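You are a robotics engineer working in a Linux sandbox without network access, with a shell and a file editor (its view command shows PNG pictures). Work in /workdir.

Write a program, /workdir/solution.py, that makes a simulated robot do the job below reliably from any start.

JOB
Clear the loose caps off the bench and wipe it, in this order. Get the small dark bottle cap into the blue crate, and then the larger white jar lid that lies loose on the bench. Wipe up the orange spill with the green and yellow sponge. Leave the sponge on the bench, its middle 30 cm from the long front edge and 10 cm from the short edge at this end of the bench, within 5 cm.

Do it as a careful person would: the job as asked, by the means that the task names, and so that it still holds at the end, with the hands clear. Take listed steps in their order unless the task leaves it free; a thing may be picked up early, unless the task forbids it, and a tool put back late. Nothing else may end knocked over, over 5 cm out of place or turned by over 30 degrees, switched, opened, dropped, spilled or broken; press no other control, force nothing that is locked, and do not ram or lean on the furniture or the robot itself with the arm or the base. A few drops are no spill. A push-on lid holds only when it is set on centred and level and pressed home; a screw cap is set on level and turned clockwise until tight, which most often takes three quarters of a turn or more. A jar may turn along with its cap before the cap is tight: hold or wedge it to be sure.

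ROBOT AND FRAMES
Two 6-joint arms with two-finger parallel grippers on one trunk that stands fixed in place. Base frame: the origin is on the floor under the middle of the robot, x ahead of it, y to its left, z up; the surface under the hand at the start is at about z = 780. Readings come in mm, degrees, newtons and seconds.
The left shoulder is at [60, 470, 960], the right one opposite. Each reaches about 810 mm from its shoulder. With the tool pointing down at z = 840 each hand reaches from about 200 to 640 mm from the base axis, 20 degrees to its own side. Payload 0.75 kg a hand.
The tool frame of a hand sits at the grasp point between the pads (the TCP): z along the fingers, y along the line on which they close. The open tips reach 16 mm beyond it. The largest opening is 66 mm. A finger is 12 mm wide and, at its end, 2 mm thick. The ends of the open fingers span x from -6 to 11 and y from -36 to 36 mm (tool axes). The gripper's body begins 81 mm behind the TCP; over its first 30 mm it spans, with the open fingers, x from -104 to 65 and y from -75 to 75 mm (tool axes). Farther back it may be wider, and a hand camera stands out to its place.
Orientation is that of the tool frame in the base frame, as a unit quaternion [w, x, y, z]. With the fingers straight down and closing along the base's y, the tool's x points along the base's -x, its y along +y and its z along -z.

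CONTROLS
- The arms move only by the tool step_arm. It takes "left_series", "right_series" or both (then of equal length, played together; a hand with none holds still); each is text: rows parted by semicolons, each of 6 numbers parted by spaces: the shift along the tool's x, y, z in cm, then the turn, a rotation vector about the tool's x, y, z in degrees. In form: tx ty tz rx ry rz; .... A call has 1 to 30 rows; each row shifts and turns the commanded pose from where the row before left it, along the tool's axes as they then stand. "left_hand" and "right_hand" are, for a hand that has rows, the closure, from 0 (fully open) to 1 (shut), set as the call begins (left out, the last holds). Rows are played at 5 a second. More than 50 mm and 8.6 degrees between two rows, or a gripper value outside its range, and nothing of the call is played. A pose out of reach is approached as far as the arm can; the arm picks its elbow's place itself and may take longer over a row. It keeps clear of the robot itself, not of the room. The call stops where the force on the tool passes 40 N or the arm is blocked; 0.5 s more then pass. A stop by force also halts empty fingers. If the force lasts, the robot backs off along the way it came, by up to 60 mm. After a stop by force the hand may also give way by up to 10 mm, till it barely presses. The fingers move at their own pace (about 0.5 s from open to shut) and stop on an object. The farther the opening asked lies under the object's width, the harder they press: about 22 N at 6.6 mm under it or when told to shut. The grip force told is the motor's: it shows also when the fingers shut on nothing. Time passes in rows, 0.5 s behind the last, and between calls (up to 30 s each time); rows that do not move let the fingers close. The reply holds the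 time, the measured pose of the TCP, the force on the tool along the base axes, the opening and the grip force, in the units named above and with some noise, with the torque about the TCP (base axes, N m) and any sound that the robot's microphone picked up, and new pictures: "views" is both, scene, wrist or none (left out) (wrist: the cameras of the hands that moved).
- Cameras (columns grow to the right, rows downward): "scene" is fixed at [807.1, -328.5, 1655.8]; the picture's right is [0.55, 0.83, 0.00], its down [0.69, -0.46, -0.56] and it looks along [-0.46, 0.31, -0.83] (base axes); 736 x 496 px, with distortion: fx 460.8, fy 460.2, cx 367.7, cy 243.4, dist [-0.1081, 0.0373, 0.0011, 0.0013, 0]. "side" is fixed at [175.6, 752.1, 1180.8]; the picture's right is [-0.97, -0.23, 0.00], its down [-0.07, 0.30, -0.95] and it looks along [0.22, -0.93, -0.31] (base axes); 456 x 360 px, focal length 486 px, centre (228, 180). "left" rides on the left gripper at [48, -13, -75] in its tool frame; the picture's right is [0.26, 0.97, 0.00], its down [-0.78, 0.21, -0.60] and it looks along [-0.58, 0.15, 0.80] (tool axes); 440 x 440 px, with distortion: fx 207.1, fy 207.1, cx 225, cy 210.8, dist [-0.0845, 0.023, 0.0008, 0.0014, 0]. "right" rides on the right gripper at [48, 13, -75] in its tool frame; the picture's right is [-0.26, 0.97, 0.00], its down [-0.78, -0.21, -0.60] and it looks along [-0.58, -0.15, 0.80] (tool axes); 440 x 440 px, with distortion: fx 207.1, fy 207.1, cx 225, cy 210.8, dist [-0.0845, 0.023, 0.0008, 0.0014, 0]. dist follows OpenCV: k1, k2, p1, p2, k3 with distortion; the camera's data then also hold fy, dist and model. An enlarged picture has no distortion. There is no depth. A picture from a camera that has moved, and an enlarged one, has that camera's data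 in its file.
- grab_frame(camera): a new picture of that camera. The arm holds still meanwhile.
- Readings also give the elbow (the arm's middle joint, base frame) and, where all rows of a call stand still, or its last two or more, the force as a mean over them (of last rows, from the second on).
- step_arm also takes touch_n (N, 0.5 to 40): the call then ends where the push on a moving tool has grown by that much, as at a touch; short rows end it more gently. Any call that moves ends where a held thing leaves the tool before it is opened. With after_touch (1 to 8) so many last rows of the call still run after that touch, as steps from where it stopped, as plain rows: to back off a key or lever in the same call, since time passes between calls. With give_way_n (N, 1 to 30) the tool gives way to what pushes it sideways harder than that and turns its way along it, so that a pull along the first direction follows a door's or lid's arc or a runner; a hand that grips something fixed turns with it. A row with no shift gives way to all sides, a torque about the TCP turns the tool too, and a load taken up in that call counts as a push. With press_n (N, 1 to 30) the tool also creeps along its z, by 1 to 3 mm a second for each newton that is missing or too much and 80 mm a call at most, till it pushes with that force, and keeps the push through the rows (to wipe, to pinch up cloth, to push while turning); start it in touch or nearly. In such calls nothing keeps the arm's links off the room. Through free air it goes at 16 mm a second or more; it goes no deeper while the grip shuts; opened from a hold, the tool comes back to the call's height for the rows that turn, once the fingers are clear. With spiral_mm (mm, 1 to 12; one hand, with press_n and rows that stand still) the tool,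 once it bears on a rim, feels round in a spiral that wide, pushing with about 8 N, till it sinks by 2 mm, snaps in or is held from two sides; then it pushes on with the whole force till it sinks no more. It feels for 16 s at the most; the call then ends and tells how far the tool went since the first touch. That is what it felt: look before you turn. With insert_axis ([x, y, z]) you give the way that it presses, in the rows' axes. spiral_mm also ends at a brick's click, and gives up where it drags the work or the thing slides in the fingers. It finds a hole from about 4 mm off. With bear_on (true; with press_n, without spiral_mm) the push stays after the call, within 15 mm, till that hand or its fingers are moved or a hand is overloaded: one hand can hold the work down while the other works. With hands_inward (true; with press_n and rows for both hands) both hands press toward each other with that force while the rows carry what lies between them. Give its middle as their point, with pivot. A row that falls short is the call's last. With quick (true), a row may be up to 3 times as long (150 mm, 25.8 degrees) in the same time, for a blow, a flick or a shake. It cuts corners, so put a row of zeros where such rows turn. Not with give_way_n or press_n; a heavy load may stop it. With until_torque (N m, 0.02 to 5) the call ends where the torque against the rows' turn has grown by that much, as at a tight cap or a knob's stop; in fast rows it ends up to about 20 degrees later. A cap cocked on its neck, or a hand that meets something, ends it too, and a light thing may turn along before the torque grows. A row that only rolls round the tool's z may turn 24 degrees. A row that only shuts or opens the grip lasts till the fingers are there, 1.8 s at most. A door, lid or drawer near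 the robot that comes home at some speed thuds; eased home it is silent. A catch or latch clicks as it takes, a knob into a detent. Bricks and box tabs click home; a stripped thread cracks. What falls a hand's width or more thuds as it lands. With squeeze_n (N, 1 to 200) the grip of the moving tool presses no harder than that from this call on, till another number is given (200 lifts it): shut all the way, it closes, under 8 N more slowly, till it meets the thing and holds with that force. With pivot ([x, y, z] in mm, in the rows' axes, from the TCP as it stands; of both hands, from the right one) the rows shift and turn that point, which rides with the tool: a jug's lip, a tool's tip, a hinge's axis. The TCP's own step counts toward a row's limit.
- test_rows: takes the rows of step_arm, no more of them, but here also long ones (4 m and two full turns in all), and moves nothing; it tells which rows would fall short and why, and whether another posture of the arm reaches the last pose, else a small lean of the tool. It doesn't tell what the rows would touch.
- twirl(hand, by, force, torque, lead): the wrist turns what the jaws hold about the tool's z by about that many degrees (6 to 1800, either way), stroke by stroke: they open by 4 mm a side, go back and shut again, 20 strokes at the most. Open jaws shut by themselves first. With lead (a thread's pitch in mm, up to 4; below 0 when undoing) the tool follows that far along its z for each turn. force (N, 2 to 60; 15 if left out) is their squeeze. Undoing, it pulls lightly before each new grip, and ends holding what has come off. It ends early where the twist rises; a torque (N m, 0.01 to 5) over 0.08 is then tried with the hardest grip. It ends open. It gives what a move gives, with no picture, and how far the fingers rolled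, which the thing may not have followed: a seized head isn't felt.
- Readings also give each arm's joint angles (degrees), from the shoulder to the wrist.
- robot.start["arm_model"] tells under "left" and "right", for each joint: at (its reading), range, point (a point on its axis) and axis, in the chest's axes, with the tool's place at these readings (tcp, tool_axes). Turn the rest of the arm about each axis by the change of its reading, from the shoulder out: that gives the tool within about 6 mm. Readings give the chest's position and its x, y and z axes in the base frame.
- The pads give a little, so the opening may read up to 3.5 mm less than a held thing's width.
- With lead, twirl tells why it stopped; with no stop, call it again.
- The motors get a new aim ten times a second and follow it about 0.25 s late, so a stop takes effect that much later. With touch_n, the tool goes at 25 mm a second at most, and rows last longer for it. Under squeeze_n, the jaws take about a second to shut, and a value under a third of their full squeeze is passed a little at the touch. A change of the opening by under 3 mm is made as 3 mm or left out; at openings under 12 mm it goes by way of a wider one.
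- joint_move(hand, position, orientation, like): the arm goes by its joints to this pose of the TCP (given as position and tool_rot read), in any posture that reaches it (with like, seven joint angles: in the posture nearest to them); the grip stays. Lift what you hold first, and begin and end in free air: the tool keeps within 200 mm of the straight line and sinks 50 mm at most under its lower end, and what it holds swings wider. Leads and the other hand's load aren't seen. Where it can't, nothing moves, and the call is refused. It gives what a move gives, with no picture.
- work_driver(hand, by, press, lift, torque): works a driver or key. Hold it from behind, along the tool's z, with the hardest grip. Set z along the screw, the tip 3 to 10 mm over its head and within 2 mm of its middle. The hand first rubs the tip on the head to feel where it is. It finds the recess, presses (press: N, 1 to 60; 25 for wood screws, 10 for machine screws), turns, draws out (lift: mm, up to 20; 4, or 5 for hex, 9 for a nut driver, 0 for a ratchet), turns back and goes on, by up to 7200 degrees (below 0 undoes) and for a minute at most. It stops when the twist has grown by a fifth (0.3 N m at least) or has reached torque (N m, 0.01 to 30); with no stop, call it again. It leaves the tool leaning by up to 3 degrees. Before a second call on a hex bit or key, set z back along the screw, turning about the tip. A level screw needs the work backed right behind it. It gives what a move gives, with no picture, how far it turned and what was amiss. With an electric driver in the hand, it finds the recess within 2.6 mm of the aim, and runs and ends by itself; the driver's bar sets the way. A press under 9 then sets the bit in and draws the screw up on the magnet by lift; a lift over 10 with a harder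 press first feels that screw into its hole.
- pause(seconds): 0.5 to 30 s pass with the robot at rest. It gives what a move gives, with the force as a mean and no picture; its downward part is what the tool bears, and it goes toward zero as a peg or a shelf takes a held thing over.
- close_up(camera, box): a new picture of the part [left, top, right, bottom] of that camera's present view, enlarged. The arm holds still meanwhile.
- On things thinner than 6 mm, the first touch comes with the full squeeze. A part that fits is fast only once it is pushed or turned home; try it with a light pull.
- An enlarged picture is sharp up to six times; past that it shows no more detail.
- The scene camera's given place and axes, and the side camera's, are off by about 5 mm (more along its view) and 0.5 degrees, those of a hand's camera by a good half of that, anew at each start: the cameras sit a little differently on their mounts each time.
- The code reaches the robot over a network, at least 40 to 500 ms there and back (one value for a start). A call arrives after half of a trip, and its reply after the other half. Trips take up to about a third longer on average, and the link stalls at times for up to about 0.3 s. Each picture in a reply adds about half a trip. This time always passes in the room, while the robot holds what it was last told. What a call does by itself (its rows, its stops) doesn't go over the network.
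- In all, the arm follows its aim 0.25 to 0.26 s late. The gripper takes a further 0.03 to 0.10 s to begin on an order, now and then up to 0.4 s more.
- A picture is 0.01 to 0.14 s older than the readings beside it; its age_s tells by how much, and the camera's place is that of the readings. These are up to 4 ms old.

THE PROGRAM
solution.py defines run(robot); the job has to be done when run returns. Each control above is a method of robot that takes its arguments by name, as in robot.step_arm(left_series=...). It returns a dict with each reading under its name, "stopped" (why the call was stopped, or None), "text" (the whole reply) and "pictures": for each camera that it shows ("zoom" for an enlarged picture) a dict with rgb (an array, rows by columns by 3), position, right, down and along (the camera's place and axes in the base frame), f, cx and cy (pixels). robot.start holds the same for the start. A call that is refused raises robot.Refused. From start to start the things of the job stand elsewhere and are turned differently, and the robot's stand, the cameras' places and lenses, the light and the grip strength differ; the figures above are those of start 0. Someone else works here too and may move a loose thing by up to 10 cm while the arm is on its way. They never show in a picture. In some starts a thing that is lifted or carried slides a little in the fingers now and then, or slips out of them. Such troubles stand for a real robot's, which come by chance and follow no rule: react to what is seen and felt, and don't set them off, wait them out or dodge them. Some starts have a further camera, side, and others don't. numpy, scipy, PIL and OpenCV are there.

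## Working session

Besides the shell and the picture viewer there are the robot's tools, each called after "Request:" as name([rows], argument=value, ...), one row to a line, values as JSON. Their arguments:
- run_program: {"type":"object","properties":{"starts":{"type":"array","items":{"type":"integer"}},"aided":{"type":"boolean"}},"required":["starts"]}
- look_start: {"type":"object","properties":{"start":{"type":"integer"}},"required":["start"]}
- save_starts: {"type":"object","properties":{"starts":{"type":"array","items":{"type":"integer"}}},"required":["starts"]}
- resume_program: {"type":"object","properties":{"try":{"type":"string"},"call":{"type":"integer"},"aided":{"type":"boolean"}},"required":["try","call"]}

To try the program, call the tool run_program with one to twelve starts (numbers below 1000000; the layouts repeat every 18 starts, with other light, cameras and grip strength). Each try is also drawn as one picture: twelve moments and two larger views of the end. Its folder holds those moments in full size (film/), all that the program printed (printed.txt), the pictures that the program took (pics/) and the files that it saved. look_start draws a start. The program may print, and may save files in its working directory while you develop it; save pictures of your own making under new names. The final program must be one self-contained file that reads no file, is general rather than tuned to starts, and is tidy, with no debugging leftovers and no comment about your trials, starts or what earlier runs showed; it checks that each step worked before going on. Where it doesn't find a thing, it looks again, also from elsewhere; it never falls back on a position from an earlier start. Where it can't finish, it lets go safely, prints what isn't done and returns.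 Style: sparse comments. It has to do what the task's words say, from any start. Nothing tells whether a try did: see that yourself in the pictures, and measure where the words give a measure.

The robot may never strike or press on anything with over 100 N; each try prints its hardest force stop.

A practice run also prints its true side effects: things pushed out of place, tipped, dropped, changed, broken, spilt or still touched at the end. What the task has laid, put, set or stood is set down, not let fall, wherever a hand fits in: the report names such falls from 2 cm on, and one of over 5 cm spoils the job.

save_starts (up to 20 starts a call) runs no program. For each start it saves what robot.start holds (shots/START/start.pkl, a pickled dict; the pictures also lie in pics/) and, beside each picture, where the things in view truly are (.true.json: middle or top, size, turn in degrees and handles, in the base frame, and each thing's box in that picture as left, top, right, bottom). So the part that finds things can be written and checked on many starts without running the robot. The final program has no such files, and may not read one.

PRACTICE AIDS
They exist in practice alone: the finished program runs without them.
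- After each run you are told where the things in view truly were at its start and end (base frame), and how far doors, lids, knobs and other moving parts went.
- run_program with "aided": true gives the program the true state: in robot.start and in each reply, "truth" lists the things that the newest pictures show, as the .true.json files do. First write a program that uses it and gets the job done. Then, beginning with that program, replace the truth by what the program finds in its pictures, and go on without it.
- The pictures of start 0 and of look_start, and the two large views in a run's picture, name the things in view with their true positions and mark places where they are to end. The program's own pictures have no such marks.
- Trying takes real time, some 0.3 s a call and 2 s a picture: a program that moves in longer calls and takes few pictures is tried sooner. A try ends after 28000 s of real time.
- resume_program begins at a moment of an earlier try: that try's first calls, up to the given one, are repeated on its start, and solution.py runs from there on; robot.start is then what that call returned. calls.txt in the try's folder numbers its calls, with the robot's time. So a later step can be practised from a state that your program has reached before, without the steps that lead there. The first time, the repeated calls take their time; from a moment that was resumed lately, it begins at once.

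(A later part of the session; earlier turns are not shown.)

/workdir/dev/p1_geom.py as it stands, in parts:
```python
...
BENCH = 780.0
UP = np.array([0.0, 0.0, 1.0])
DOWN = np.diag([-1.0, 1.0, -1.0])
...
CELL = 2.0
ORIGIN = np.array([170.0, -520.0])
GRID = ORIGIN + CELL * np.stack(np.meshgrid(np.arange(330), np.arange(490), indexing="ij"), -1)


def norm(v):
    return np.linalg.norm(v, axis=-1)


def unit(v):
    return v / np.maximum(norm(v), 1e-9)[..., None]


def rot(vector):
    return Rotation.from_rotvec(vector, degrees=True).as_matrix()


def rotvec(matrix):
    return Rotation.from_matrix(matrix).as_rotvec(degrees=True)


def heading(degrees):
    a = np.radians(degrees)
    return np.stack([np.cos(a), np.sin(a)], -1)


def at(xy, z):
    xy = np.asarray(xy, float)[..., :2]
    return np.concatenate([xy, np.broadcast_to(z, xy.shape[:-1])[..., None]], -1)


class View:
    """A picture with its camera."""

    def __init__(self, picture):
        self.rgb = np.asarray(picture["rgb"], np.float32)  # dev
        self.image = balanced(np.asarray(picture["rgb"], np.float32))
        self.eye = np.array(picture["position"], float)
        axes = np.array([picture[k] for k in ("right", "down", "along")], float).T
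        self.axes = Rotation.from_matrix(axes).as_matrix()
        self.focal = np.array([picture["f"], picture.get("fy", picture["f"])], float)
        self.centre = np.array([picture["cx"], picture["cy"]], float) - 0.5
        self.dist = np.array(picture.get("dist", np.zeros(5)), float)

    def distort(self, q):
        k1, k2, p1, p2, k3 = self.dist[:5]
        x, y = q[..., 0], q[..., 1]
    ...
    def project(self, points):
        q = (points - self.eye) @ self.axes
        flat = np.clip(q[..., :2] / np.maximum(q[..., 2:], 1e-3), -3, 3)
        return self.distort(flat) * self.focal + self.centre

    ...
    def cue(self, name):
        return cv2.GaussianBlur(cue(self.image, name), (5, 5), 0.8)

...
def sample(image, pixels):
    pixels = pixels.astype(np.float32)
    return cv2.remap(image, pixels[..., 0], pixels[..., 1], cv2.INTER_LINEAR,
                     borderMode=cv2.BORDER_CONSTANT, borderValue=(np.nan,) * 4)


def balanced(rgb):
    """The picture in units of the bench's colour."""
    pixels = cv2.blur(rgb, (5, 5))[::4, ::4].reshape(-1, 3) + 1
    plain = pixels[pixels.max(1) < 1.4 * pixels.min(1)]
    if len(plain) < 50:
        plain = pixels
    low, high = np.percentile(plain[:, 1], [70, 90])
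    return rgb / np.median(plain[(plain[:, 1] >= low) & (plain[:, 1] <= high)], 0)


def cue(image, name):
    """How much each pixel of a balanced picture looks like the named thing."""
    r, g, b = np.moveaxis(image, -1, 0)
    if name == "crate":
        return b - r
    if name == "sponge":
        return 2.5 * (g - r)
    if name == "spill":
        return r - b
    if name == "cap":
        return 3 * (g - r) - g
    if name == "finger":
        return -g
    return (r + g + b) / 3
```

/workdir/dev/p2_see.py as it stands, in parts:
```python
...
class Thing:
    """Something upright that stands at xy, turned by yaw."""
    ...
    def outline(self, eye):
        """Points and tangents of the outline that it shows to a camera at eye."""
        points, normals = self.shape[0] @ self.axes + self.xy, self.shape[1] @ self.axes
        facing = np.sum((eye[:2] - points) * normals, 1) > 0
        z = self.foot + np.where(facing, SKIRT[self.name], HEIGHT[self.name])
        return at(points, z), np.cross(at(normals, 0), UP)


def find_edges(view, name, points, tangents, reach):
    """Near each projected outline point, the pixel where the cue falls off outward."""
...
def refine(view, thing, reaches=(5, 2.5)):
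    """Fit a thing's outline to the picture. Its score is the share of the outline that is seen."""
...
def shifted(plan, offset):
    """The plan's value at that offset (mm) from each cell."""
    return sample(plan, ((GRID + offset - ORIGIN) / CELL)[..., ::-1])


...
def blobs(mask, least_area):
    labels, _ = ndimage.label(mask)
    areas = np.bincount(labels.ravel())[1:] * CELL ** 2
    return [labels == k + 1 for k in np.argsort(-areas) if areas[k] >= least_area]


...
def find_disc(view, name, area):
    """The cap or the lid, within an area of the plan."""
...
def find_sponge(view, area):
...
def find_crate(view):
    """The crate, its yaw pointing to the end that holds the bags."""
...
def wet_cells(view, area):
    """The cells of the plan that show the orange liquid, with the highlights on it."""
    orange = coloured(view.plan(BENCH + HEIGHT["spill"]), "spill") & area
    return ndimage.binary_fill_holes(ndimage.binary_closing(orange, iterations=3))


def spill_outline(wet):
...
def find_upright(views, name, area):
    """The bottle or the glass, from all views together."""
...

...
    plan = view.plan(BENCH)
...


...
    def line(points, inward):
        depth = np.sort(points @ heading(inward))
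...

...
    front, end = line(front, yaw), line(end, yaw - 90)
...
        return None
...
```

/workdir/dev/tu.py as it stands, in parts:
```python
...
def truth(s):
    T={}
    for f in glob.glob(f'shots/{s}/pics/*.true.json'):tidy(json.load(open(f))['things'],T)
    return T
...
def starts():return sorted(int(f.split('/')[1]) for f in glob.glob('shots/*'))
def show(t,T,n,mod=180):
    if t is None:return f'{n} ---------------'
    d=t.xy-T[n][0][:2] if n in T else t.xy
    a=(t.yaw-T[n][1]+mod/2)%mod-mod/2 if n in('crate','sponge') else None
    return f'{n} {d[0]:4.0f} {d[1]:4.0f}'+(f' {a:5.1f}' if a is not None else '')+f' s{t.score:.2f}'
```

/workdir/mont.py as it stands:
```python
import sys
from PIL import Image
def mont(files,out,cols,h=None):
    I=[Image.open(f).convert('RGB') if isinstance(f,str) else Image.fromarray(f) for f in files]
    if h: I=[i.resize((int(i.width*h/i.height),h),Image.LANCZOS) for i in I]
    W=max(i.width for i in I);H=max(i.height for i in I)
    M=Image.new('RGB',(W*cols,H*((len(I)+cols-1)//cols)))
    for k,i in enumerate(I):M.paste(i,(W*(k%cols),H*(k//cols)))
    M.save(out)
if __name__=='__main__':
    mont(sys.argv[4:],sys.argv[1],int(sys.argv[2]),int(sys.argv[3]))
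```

```bash
cd /workdir; cat > dev/p3_hand.py <<'E'
from p2_see import *  # dev


# A pose is x, y, z of the point PAD between the fingertips, the lean about x and y, and the yaw.
PAD = np.array([3.0, 0.0, 11.0])
LONGEST_REACH = 584.0
# Per finger, the one nearer to the hand camera first: x of its edges at z = -30, 16, 16, -30.
FINGER_EDGES = [(-5.8, -1.9, 8.4, 25.0), (-11.3, -1.9, 8.4, 22.7)]


class Trouble(Exception):
    """A step went wrong."""


def attitude(poses):
    return rot(at(poses[..., 3:5], 0)) @ rot(poses[..., 5:] * UP) @ DOWN


def raised(pose, height):
    return pose + np.array([0, 0, height, 0, 0, 0])


def softened(misses):
    return np.sign(misses) * np.sqrt(np.log1p(misses ** 2))


def finger_corners(opening, side):
    levels = [(16, -3, 9, 3), (-45, -22, 30, 23), (-75, -14, 22, 24)]
    return np.array([[[x, side * (opening / 2 + y), z] for x in (back, front) for y in (0, thick)]
                     for z, back, front, thick in levels])


class Hand:
    """One arm. It keeps an estimate of how its true pose differs from its readings."""

    def __init__(self, robot, side):
        self.robot, self.side = robot, side
        self.sign = 1 if side == "left" else -1
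        model = robot.start["arm_model"][side]
        joints = np.array(model["point"])
        self.shoulder = joints[1] + robot.start["chest position"]
        self.links = norm(np.diff([joints[1], joints[3], joints[5], model["tcp"]], axis=0))
        # Shift (mm), turn about the base's axes and roll about the tool's (degrees).
        self.error = np.zeros(7)
        self.doubt = np.diag(np.square([11.0, 11, 5, 2.5, 2.5, 1, 3.5]))
        self.mounts = []
        self.trim = np.zeros(3)
        self.held = None
        self.read(robot.start)
        self.aim = self.tcp, self.axes
        self.last_look = self.pose

    def read(self, reply):
        self.tcp = np.array(reply[f"{self.side}_position"])
        self.axes = Rotation.from_quat(np.roll(reply[f"{self.side}_tool_rot"], -1)).as_matrix()
        self.opening = reply[f"{self.side}_opening"]
        self.force = np.array(reply[f"{self.side}_contact_force"])

    @staticmethod
    def corrected(tcp, axes, error):
        return tcp + error[..., :3], rot(error[..., 3:6]) @ axes @ rot(error[..., 6:] * UP)

    def as_pose(self, tcp, axes):
        tcp, axes = self.corrected(tcp, axes, self.error)
        lean = unit(np.cross(-UP, axes[:, 2])) * np.degrees(np.arccos(np.clip(-axes[2, 2], -1, 1)))
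        yaw = self.unwound(rotvec(rot(-lean) @ axes @ DOWN)[2], tcp)
        return np.r_[tcp + axes @ PAD, lean[:2], yaw]

    def as_read(self, poses):
        axes = attitude(poses)
        tcp = poses[..., :3] - axes @ PAD - self.error[:3]
        return tcp, rot(-self.error[3:6]) @ axes @ rot(-self.error[6] * UP)

    @property
    def pose(self):
        return self.as_pose(self.tcp, self.axes)

    def unwound(self, yaw, place):
        """The same yaw, within half a turn of the wrist's middle."""
        x, y = np.moveaxis(place[..., :2] - self.shoulder[:2], -1, 0)
        middle = np.degrees(np.arctan2(y, x))
        return middle + (yaw - middle + 180) % 360 - 180

    def wrist(self, poses):
        tcp, axes = self.as_read(poses)
        return tcp - self.links[2] * axes[..., 2] - self.shoulder, axes

    def reaches(self, poses, spare=0.0):
        wrist, axes = self.wrist(poses)
        upper, fore, _ = self.links
        span, out = norm(wrist), unit(at(wrist, 0))
        rise = np.arcsin(wrist[..., 2] / span)
        rise = (rise + np.arccos(np.clip((upper ** 2 + span ** 2 - fore ** 2) / (2 * upper * span), -1, 1)))[..., None]
        forearm = unit(wrist - upper * (np.cos(rise) * out + np.sin(rise) * UP))
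        hinge = unit(np.cross(forearm, axes[..., 2]))

        def angle(a, b):
            return np.degrees(np.arccos(np.clip(np.sum(a * b, -1), -1, 1)))

        bend = angle(forearm, axes[..., 2])
        return ((span < LONGEST_REACH + 1 - spare) & (bend > 15 + spare) & (bend < 122 - spare)
                & (angle(hinge, axes[..., 1]) < 170 - 2 * spare))

    def leaned(self, poses):
        """The poses, leaning outward as far as it takes to reach them."""
        poses = np.array(poses, float)
        for _ in range(6):
            wrist, _ = self.wrist(poses)
            short = np.clip(norm(wrist) - LONGEST_REACH, 0, 30)[..., None]
            poses[..., 3:5] += np.cross(unit(at(wrist, 0)), UP)[..., :2] * np.degrees(short / self.links[2])
        return poses

    def trace(self, waypoints, step):
        """Poses a row apart from the present aim through the waypoints, easing in and out of each."""
        poses, start = [], self.as_pose(self.aim[0] - self.trim, self.aim[1])
        for end in waypoints:
            change = end - start
            rows = max(norm(change[:3]) / step, norm(change[3:5]) / 3 + abs(change[5]) / 6.5)
            t = np.linspace(0, 1, int(1.25 * rows) + 2)[1:, None]
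            poses.extend(start + change * (t - 0.25 * np.sin(2 * np.pi * t) / (2 * np.pi)))
            start = end
        return self.leaned(poses)

    def send(self, rows, closure=None, **options):
        options[f"{self.side}_series"] = ";".join(" ".join(f"{v:.4f}" for v in row) for row in rows)
        if closure is not None:
            options[f"{self.side}_hand"] = closure
        reply = self.robot.step_arm(**options)
        self.read(reply)
        tcp, axes = self.aim
        for row in rows:
            tcp, axes = tcp + axes @ row[:3] * 10, axes @ rot(row[3:])
        self.aim = tcp, axes
        fault = reply["stopped"] or ("out of reach" in reply["text"] and "a pose was out of reach")
        if not fault and (norm(tcp - self.tcp) > 35 or norm(rotvec(axes.T @ self.axes)) > 7):
            fault = "the hand is held back"
        if fault:
            self.aim, self.trim = (self.tcp, self.axes), np.zeros(3)
        return reply, fault

    def move(self, *waypoints, step=25.0):
        if not self.reaches(poses := self.trace(waypoints, step))[-1]:
            raise Trouble(f"the {self.side} hand can't reach there")
        rows, (tcp, axes) = [], self.aim
        for next_tcp, next_axes in zip(*self.as_read(poses)):
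            shift, turn = next_tcp + self.trim - tcp, rotvec(axes.T @ next_axes)
            parts = int(max(norm(shift) / 45, norm(turn) / 8)) + 1
            rows += [np.r_[shift @ axes @ rot(turn * k / parts) / 10, turn] / parts for k in range(parts)]
            tcp, axes = tcp + shift, next_axes
        for first in range(0, len(rows), 30):
            _, fault = self.send(rows[first:first + 30])
            if fault:
                raise Trouble(fault)

    def ease(self, pose, step=6.0):
        """A short move that also makes up for what the last one fell short by."""
        aimed = self.as_pose(self.aim[0] - self.trim, self.aim[1])
        self.trim = np.clip(self.trim + aimed[:3] - self.pose[:3], -10, 10)
        self.move(pose, step=step)

    def grip(self, closure, force=200):
        for _ in range(3):
            if not self.send(np.zeros((7, 6)), closure, squeeze_n=force)[1]:
                break

    def look(self, things, reply=None):
        """The hand camera's view, placed by the things that it shows."""
        reply = reply or self.send(np.zeros((1, 6)), views="wrist")[0]
        view = View(reply["pictures"][self.side])
        view.eye, view.axes = (view.eye - self.tcp) @ self.axes, self.axes.T @ view.axes
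        if self.opening > 62:
            self.measure_mount(view)
        if self.mounts:
            view.eye = view.eye + np.median(self.mounts, 0)
        self.blank_fingers(view)
        self.register(view, things)
        return view

    def measure_mount(self, view):
        """Find from the fingers' outlines how the camera sits on the hand."""
        points, tangents = [], []
        for edges, side in zip(FINGER_EDGES, (-self.sign, self.sign)):
            corners = np.c_[edges, np.full(4, side * self.opening / 2), [-30, 16, 16, -30]]
            for a, b, part in zip(corners, corners[1:], [(0.25, 0.93, 10), (0.3, 0.7, 3), (0.07, 0.75, 10)]):
                points += [a + t * (b - a) for t in np.linspace(*part)]
                tangents += [side * unit(b - a)] * part[2]
        points, shift = np.array(points), np.zeros(3)
        for reach in (10, 5, 3):
            pixels, normals, found = find_edges(view, "finger", points - shift, np.array(tangents), reach)
            fit = least_squares(lambda x: np.r_[np.sum((view.project(points - x) - pixels) * normals, 1)[found], x / 8],
                                shift, loss="cauchy")
            shift = fit.x
        if np.sum(np.abs(fit.fun[:-3]) < 0.8) > 0.7 * len(points):
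            self.mounts.append(shift)

    def blank_fingers(self, view):
        hidden = np.zeros(view.image.shape[:2], np.uint8)
        for side in (-1, 1):
            tip, knuckle, root = finger_corners(self.opening, side)
            for a, b in ((tip, knuckle), (knuckle, root)):
                pixels = view.project(np.linspace(a, b, 6).reshape(-1, 3))
                cv2.fillConvexPoly(hidden, cv2.convexHull(pixels.round().astype(np.int32)), 1)
        view.image[hidden > 0] = np.nan

    def register(self, view, things):
        """Update the pose error so that the things' outlines fit the view, and put the view there."""
        change, self.last_look = np.abs(self.pose - self.last_look), self.pose
        far = min(1.0, norm(change[:3]) / 200 + norm(change[3:5]) / 20 + change[5] / 120)
        self.doubt = self.doubt + np.diag(np.square(np.array([3, 3, 2.5, 0.9, 0.9, 0.3, 0.8]) * (0.25 + far)))
        spread, prior = np.linalg.cholesky(self.doubt), self.error
        x = np.zeros(7)

        def in_tool(points, x):
            tcp, axes = self.corrected(self.tcp, self.axes, prior + x @ spread.T)
            return (points - tcp[..., None, :]) @ axes

        eye = self.tcp + prior[:3] + self.axes @ view.eye
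        outlines = [(thing.name, *thing.outline(eye)) for thing in things]
        guesses = np.random.default_rng(0).normal(size=(1200, 7))
        for width, gap in ((1.2, 10), (0.4, 4)) if outlines else ():
            tries = x + width * guesses
            score = -0.1 * np.sum(tries ** 2, 1)
            for name, points, tangents in outlines:
                inside, outside = (sample(view.cue(name), view.project(in_tool((points + d * np.cross(UP, tangents))[::2], tries)))
                                   for d in (-gap, gap))
                score += np.clip(np.nan_to_num(inside - outside), -0.3, 0.3).sum(1)
            x = tries[np.argmax(score)]
        for reach in (7, 4) if outlines else ():
            seen = []
            for name, points, tangents in outlines:
                local = in_tool(points, x)
                pixels, normals, found = find_edges(view, name, local, in_tool(points + tangents, x) - local, reach)
                slack = np.hypot(0.7, 0.6 * view.focal[0] / norm(local - view.eye))
                seen.append((points[found], pixels[found], (normals / slack[:, None])[found]))
            points, pixels, normals = map(np.vstack, zip(*seen))
            fit = least_squares(lambda x: np.r_[0.5 * softened(np.sum((view.project(in_tool(points, x)) - pixels) * normals, 1)), x], x)
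            x = fit.x
            self.doubt = spread @ np.linalg.inv(fit.jac.T @ fit.jac) @ spread.T
        self.error = prior + spread @ x
        tcp, axes = self.corrected(self.tcp, self.axes, self.error)
        view.eye, view.axes = tcp + axes @ view.eye, axes @ view.axes
E
python - <<'E'
s=open('dev/p2_see.py').read()
i=s.index('def find_corner')
s=s[:i]+'''def border_cells(view, inward):
    """Cells where the pale bench begins, going in that direction."""
    plan = view.plan(BENCH)
    grey = np.where(plan.max(2) < 1.3 * plan.min(2) + 0.05, plan[..., 1], np.nan).astype(np.float32)
    beyond, outside, inside, within = (shifted(grey, d * heading(inward)) for d in (-40, -5, 5, 30))
    return GRID[(inside > 0.55) & (within > 0.55) & (within < 1.2) & (outside < 0.85 * inside) & (beyond < 0.85 * inside)]


def find_corner(views, behind):
    """The bench's corner and the heading of its short edge. The point behind lies on the bench."""
    def line(points, inward):
        depth = np.sort(points @ heading(inward))
        depth = depth[depth < behind @ heading(inward)]
        ends = np.searchsorted(depth, depth + 11)
        return max((depth[k:ends[k]] for k in range(0, len(depth), 10)), key=len, default=[])

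    front, end = (np.vstack([border_cells(view, inward) for view in views]) for inward in (0, -90))
    yaw = max(np.arange(-19.75, 20, 0.5), key=lambda a: len(line(front, a)) + len(line(end, a - 90)))
    front, end = line(front, yaw), line(end, yaw - 90)
    if min(len(front), len(end)) < 250:
        return None
    xy = front.mean() * heading(yaw) + end.mean() * heading(yaw - 90)
    return Thing("corner", xy, yaw, min(len(front), len(end)), shape=())
'''
open('dev/p2_see.py','w').write(s)
E
cat > dev/t_see2.py <<'E'
from tu import *
from p3_hand import *
class Rb:pass
for s in starts():
    T=truth(s);t0=time.time();rb=Rb();rb.start=start(s);v=View(rb.start['pictures']['scene'])
    area=(GRID[...,0]>250)&(GRID[...,0]<780)&(GRID[...,1]<330)&(GRID[...,1]>-300)
    th=[find_crate(v),find_sponge(v,area),find_disc(v,'cap',area),find_disc(v,'lid',area),spill_outline(wet_cells(v,area))];th=[t for t in th if t]
    H=[Hand(rb,n) for n in('left','right')];V=[h.look(th,rb.start) for h in H]
    o=[]
    for h,w in zip(H,V):
        f=[refine(w,t) for t in th];o+=[h.error[3:].round(0).astype(int),'%.1f'%max([norm(a.xy-t.xy) for a,t in zip(f,th) if a.score>.5]+[0]),sum(a.score>.5 for a in f)]
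    area&=norm(GRID-th[1].xy)>60
    for n in('bottle','glass'):
        t=find_upright([v]+V,n,area);u=find_upright([v]+V,n,area&(norm(GRID-t.xy)>60));o+=[show(t,T,n),f'next {u.score:.2f} |']
    print(f'{s:3}',show(find_corner([v],th[0].xy),T,'bench'),show(find_corner(V,th[0].xy),T,'bench'),'|',*o)
E
python dev/t_see2.py
```

```text
  0 bench   11  -11 s1166.00 bench --------------- | [-4  2  0 -1] 0.2 2 [-1  1  0 -2] 0.8 3 bottle  678 -148 s1.17 next 0.47 | glass   -5   -3 s1.73 next 0.53 |
  1 bench   22    5 s1079.00 bench   23    7 s1240.00 | [ 5 -2  0 -1] 0.4 2 [ 4  3  0 -1] 0.4 3 bottle  672 -130 s1.53 next 0.43 | glass   11    9 s1.49 next 0.61 |
  2 bench   18   -3 s697.00 bench --------------- | [ 1 -3  0  2] 0.1 2 [1 2 0 0] 0.4 3 bottle  718 -100 s1.20 next 0.42 | glass    3    3 s1.73 next 0.61 |
  3 bench   28  -10 s524.00 bench   28  -10 s408.00 | [0 1 0 3] 0.0 2 [-1 -1  0 -1] 0.4 2 bottle  670  -70 s1.61 next 0.51 | glass   11   -7 s1.12 next 0.38 |
  4 bench   18  -17 s1154.00 bench --------------- | [-2  0  0  1] 1.1 3 [-1  1  0  2] 0.3 2 bottle  702 -174 s1.50 next 0.43 | glass   -5  -13 s1.23 next 0.52 |
  5 bench    9   -6 s785.00 bench    9   -5 s775.00 | [ 3 -4  0  0] 1.5 3 [-3 -5  0  3] 0.5 3 bottle   -1    0 s1.90 next 0.92 | glass   -5    1 s1.44 next 0.52 |
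  6 bench   26  -12 s572.00 bench --------------- | [ 0 -2  0 -1] 0.2 2 [-1 -1  0 -3] 1.0 3 bottle  760 -118 s1.60 next 0.59 | glass    7   -3 s1.86 next 0.51 |
  7 bench   25    1 s875.00 bench --------------- | [0 1 0 0] 0.5 2 [ 2  2  0 -1] 0.3 1 bottle    6    6 s1.67 next 0.61 | glass   11    9 s1.51 next 0.57 |
  8 bench    2    4 s1122.00 bench    5    3 s1247.00 | [-1  0  0  2] 1.6 3 [ 1  0  1 -6] 0.7 3 bottle   -8   -1 s1.44 next 0.59 | glass   -9   -1 s1.86 next 0.57 |
  9 bench   17   -0 s1303.00 bench   17    3 s733.00 | [1 2 0 4] 0.1 2 [0 2 0 3] 0.6 4 bottle    2    3 s1.27 next 0.59 | glass    3   -1 s1.52 next 0.57 |
 10 bench   29  -16 s808.00 bench   30  -17 s889.00 | [ 1 -2  0  0] 0.4 3 [ 1 -1  0  4] 0.4 3 bottle   16  -12 s1.29 next 0.50 | glass   15   -7 s0.95 next 0.48 |
 11 bench   14   11 s741.00 bench   17   11 s347.00 | [ 2 -1  0 -4] 1.4 3 [-5  0  0 -2] 0.3 2 bottle    1   13 s1.93 next 0.51 | glass   -5   17 s1.51 next 0.56 |
 12 bench   38  -21 s955.00 bench --------------- | [-2  1  0 -1] 0.1 1 [ 0  0  0 -3] 3.4 3 bottle   18   -5 s1.52 next 0.37 | glass   19   -9 s1.26 next 0.61 |
 13 bench   10    3 s749.00 bench    9 -309 s275.00 | [-1  4  0  2] 0.2 2 [0 0 0 2] 0.0 1 bottle   -1    4 s1.64 next 0.42 | glass   -7    7 s1.12 next 0.37 |
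 14 bench --------------- bench --------------- | [ 2 -1  0 -3] 0.5 2 [-1  2  0 -1] 1.8 3 bottle  692  -66 s2.03 next 0.62 | glass   -9    5 s1.15 next 0.50 |
 15 bench   16   -5 s1053.00 bench   17    3 s442.00 | [ 0 -1  0 -3] 0.3 2 [-2 -1  0 -4] 1.9 3 bottle   -7    4 s1.43 next 0.49 | glass   -7    1 s1.41 next 0.42 |
 16 bench   21   -4 s715.00 bench   24   -5 s254.00 | [ 1  1  0 -1] 0.1 2 [-2  0  0 -2] 0.3 4 bottle    4   -2 s1.57 next 0.58 | glass   11   -1 s0.65 next 0.61 |
 17 bench    6  -14 s396.00 bench    6  -15 s523.00 | [ 1  2  0 -1] 1.6 3 [-1  1  0  2] 0.5 2 bottle   -9  -14 s1.99 next 0.61 | glass   -3  -15 s1.18 next 0.45 |
```

```bash
cd /workdir; python - <<'E'
s=open('dev/p2_see.py').read()
i=s.index('def border_cells')
s=s[:i]+'''def border_cells(view, inward):
    """Cells on an edge where a pale surface begins, going in that direction."""
    plan = cv2.GaussianBlur(view.plan(BENCH), (5, 5), 0.8)
    grey = np.where(plan.max(2) < 1.3 * plan.min(2) + 0.05, plan[..., 1], np.nan).astype(np.float32)
    across, along = 2 * heading(inward), 2 * heading(inward + 90)
    rise, slant = (shifted(grey, d) - shifted(grey, -d) for d in (across, along))
    crest = (rise >= shifted(rise, across)) & (rise > shifted(rise, -across))
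    return crest & (rise > 0.05) & (rise > 2 * np.abs(slant)) & (shifted(grey, 8 * across) > 0.45)


def find_corner(views, inside):
    """The bench's corner, and as its yaw the heading of the short edge, from a point on the bench."""
    depths = np.arange(-450, -20, 1.0)

    def support(cells, inward):
        depth = np.sort(cells @ heading(inward))
        return np.searchsorted(depth, depths + 3) - np.searchsorted(depth, depths - 3)

    borders = []
    for inward in (0, -90):
        near = np.abs((GRID - inside) @ heading(inward + 90)) < 220
        borders.append((np.vstack([GRID[border_cells(view, inward) & near] for view in views]) - inside, inward))
    yaw = max(np.arange(-20, 20.1, 0.5), key=lambda a: sum(support(cells, a + inward).max() for cells, inward in borders))
    xy = inside
    for cells, inward in borders:
        counts = ndimage.gaussian_filter1d(support(cells, yaw + inward) * CELL, 1.0)
        lines = (counts == ndimage.maximum_filter1d(counts, 13)) & (counts > max(120, 0.45 * counts.max()))
        if not lines.any():
            return None
        xy = xy + depths[lines][-1] * heading(yaw + inward)
    return Thing("corner", xy, yaw, shape=())
'''
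open('dev/p2_see.py','w').write(s)
s=open('dev/t_see2.py').read()
i=s.index("    o=[]")
open('dev/t_see3.py','w').write(s[:i]+'''    C=[find_corner(w,th[-1].xy) for w in([v],V,V+[v])];T['bench']=(T['bench'][0]+at(th[1].xy-T['sponge'][0][:2],0),0)
    print(f'{s:3}',*[show(c,T,'bench')[:16]+f'{c.yaw if c else 0:5}' for c in C])
''')
E
python dev/t_see3.py
```

```text
  0 bench   17   -3   0.0 bench   14   -5   0.5 bench   14   -5   0.5
  1 bench   17   -2  -1.0 bench   14   -3  -0.5 bench   15   -4  -0.5
  2 bench   16   -3  -0.5 bench   17   -4  -0.5 bench   17   -3  -0.5
  3 bench   18   -2  -0.5 bench   15   -4   0.0 bench   16   -4   0.0
  4 bench   17   -3  -0.5 bench   17   -3  -0.5 bench   17   -3  -0.5
  5 bench   16   -2   0.0 bench   14   -4   0.5 bench   14   -4   0.5
  6 bench   20   -2  -0.5 bench   16   -4   0.0 bench   15   -5   0.5
  7 bench   18   -3  -0.5 bench   16   -2  -0.5 bench   17   -2  -0.5
  8 bench   13   -0  -0.5 bench   16   -1  -1.0 bench   13   -1  -0.5
  9 bench   18   -2  -1.0 bench   16   -2  -0.5 bench   16   -2  -0.5
 10 bench   15   -5   0.5 bench   14   -6   0.5 bench   14   -5   0.5
 11 bench   18   -1  -0.5 bench   17   -2  -0.5 bench   17   -1  -0.5
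 12 bench   93  242   0.0 bench   80  245   2.0 bench   91  243   0.0
 13 bench   17   -1  -1.0 bench   13   -4   0.0 bench   15   -2  -0.5
 14 bench   20    3  -1.0 bench   17   -0  -0.5 bench   18   -0  -0.5
 15 bench   19   -3  -0.5 bench   17   -6   0.5 bench   17   -6   0.5
 16 bench   17   -1  -0.5 bench   15   -3   0.0 bench   15   -3   0.0
 17 bench   16    0  -0.5 bench   16   -4  -0.5 bench   14   -3   0.0
```

```bash
cd /workdir; python - <<'E'
s=open('dev/p1_geom.py').read()
s=s.replace('''        self.rgb = np.asarray(picture["rgb"], np.float32)  # dev
        self.image = balanced(np.asarray(picture["rgb"], np.float32))
''','')
s=s.replace('''np.zeros(5)), float)
''','''np.zeros(5)), float)
        rgb = np.asarray(picture["rgb"], np.float32)
        self.image = rgb / bench_colour(sample(rgb, self.project(at(GRID, BENCH)))[AHEAD])
''').replace('"""A picture with its camera."""','"""A picture, in units of the bench\'s colour, with its camera."""')
i,j=s.index('def balanced'),s.index('def cue(image')
s=s[:i]+'''def bench_colour(pixels):
    plain = pixels[pixels.max(1) < 1.45 * pixels.min(1)]
    if len(plain) < 50:
        return np.float32(160)
    return np.median(plain[plain[:, 1] >= 0.65 * np.percentile(plain[:, 1], 90)], 0)


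'''+s[j:]
s=s.replace('''indexing="ij"), -1)
''','''indexing="ij"), -1)
AHEAD = (np.abs(GRID[..., 0] - 460) < 220) & (np.abs(GRID[..., 1]) < 260)
''')
open('dev/p1_geom.py','w').write(s)
E
cat > dev/t_sp.py <<'E'
from tu import *
from p2_see import *
for s in starts():
  o=[]
  for n in('scene','left'):
    v=View(start(s)['pictures'][n]);area=(GRID[...,0]>220)&(GRID[...,0]<780)&(np.abs(GRID[...,1])<400)
    B=blobs(wet_cells(v,area),8);o.append([(int(b.sum()*4),*GRID[b].mean(0).astype(int).tolist(),'%.2f %.2f %.2f'%tuple(np.median(v.plan(781)[b],0))) for b in B][:3])
  if s%4==0 or max(map(len,o))>1:print(s,*o)
E
python dev/t_sp.py;python dev/t_see3.py | sed -n 13p
```

```text
0 [(4372, 418, 74, '1.06 0.80 0.54')] [(3628, 439, 97, '1.10 0.87 0.61')]
4 [(4260, 421, 17, '1.08 0.81 0.54')] [(3544, 422, 49, '1.08 0.84 0.58')]
8 [(4556, 409, 82, '1.16 0.89 0.58')] [(3560, 419, 84, '1.04 0.83 0.59')]
10 [(4480, 434, 116, '1.20 0.91 0.59')] [(3392, 419, 120, '1.06 0.85 0.61'), (104, 775, -165, '0.30 0.21 0.17')]
11 [(4372, 421, 92, '1.19 0.91 0.60')] [(3496, 408, 62, '1.03 0.82 0.58'), (816, 755, -278, '0.25 0.14 0.07')]
12 [(4228, 441, 114, '1.14 0.86 0.56')] [(3888, 445, 135, '1.09 0.84 0.58')]
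14 [(4080, 417, 135, '1.09 0.85 0.59'), (140, 773, -178, '0.33 0.25 0.14'), (24, 768, -91, '0.61 0.51 0.46')] [(3424, 401, 117, '1.01 0.81 0.57')]
15 [(4400, 419, 128, '1.09 0.82 0.55')] [(3428, 419, 131, '1.03 0.82 0.58'), (200, 757, -187, '0.23 0.13 0.07')]
16 [(4196, 426, 78, '1.03 0.78 0.53')] [(2216, 429, 72, '1.08 0.87 0.64')]
 12 bench   22   -4   0.0 bench   17   -7   1.0 bench   19   -6   0.5
```

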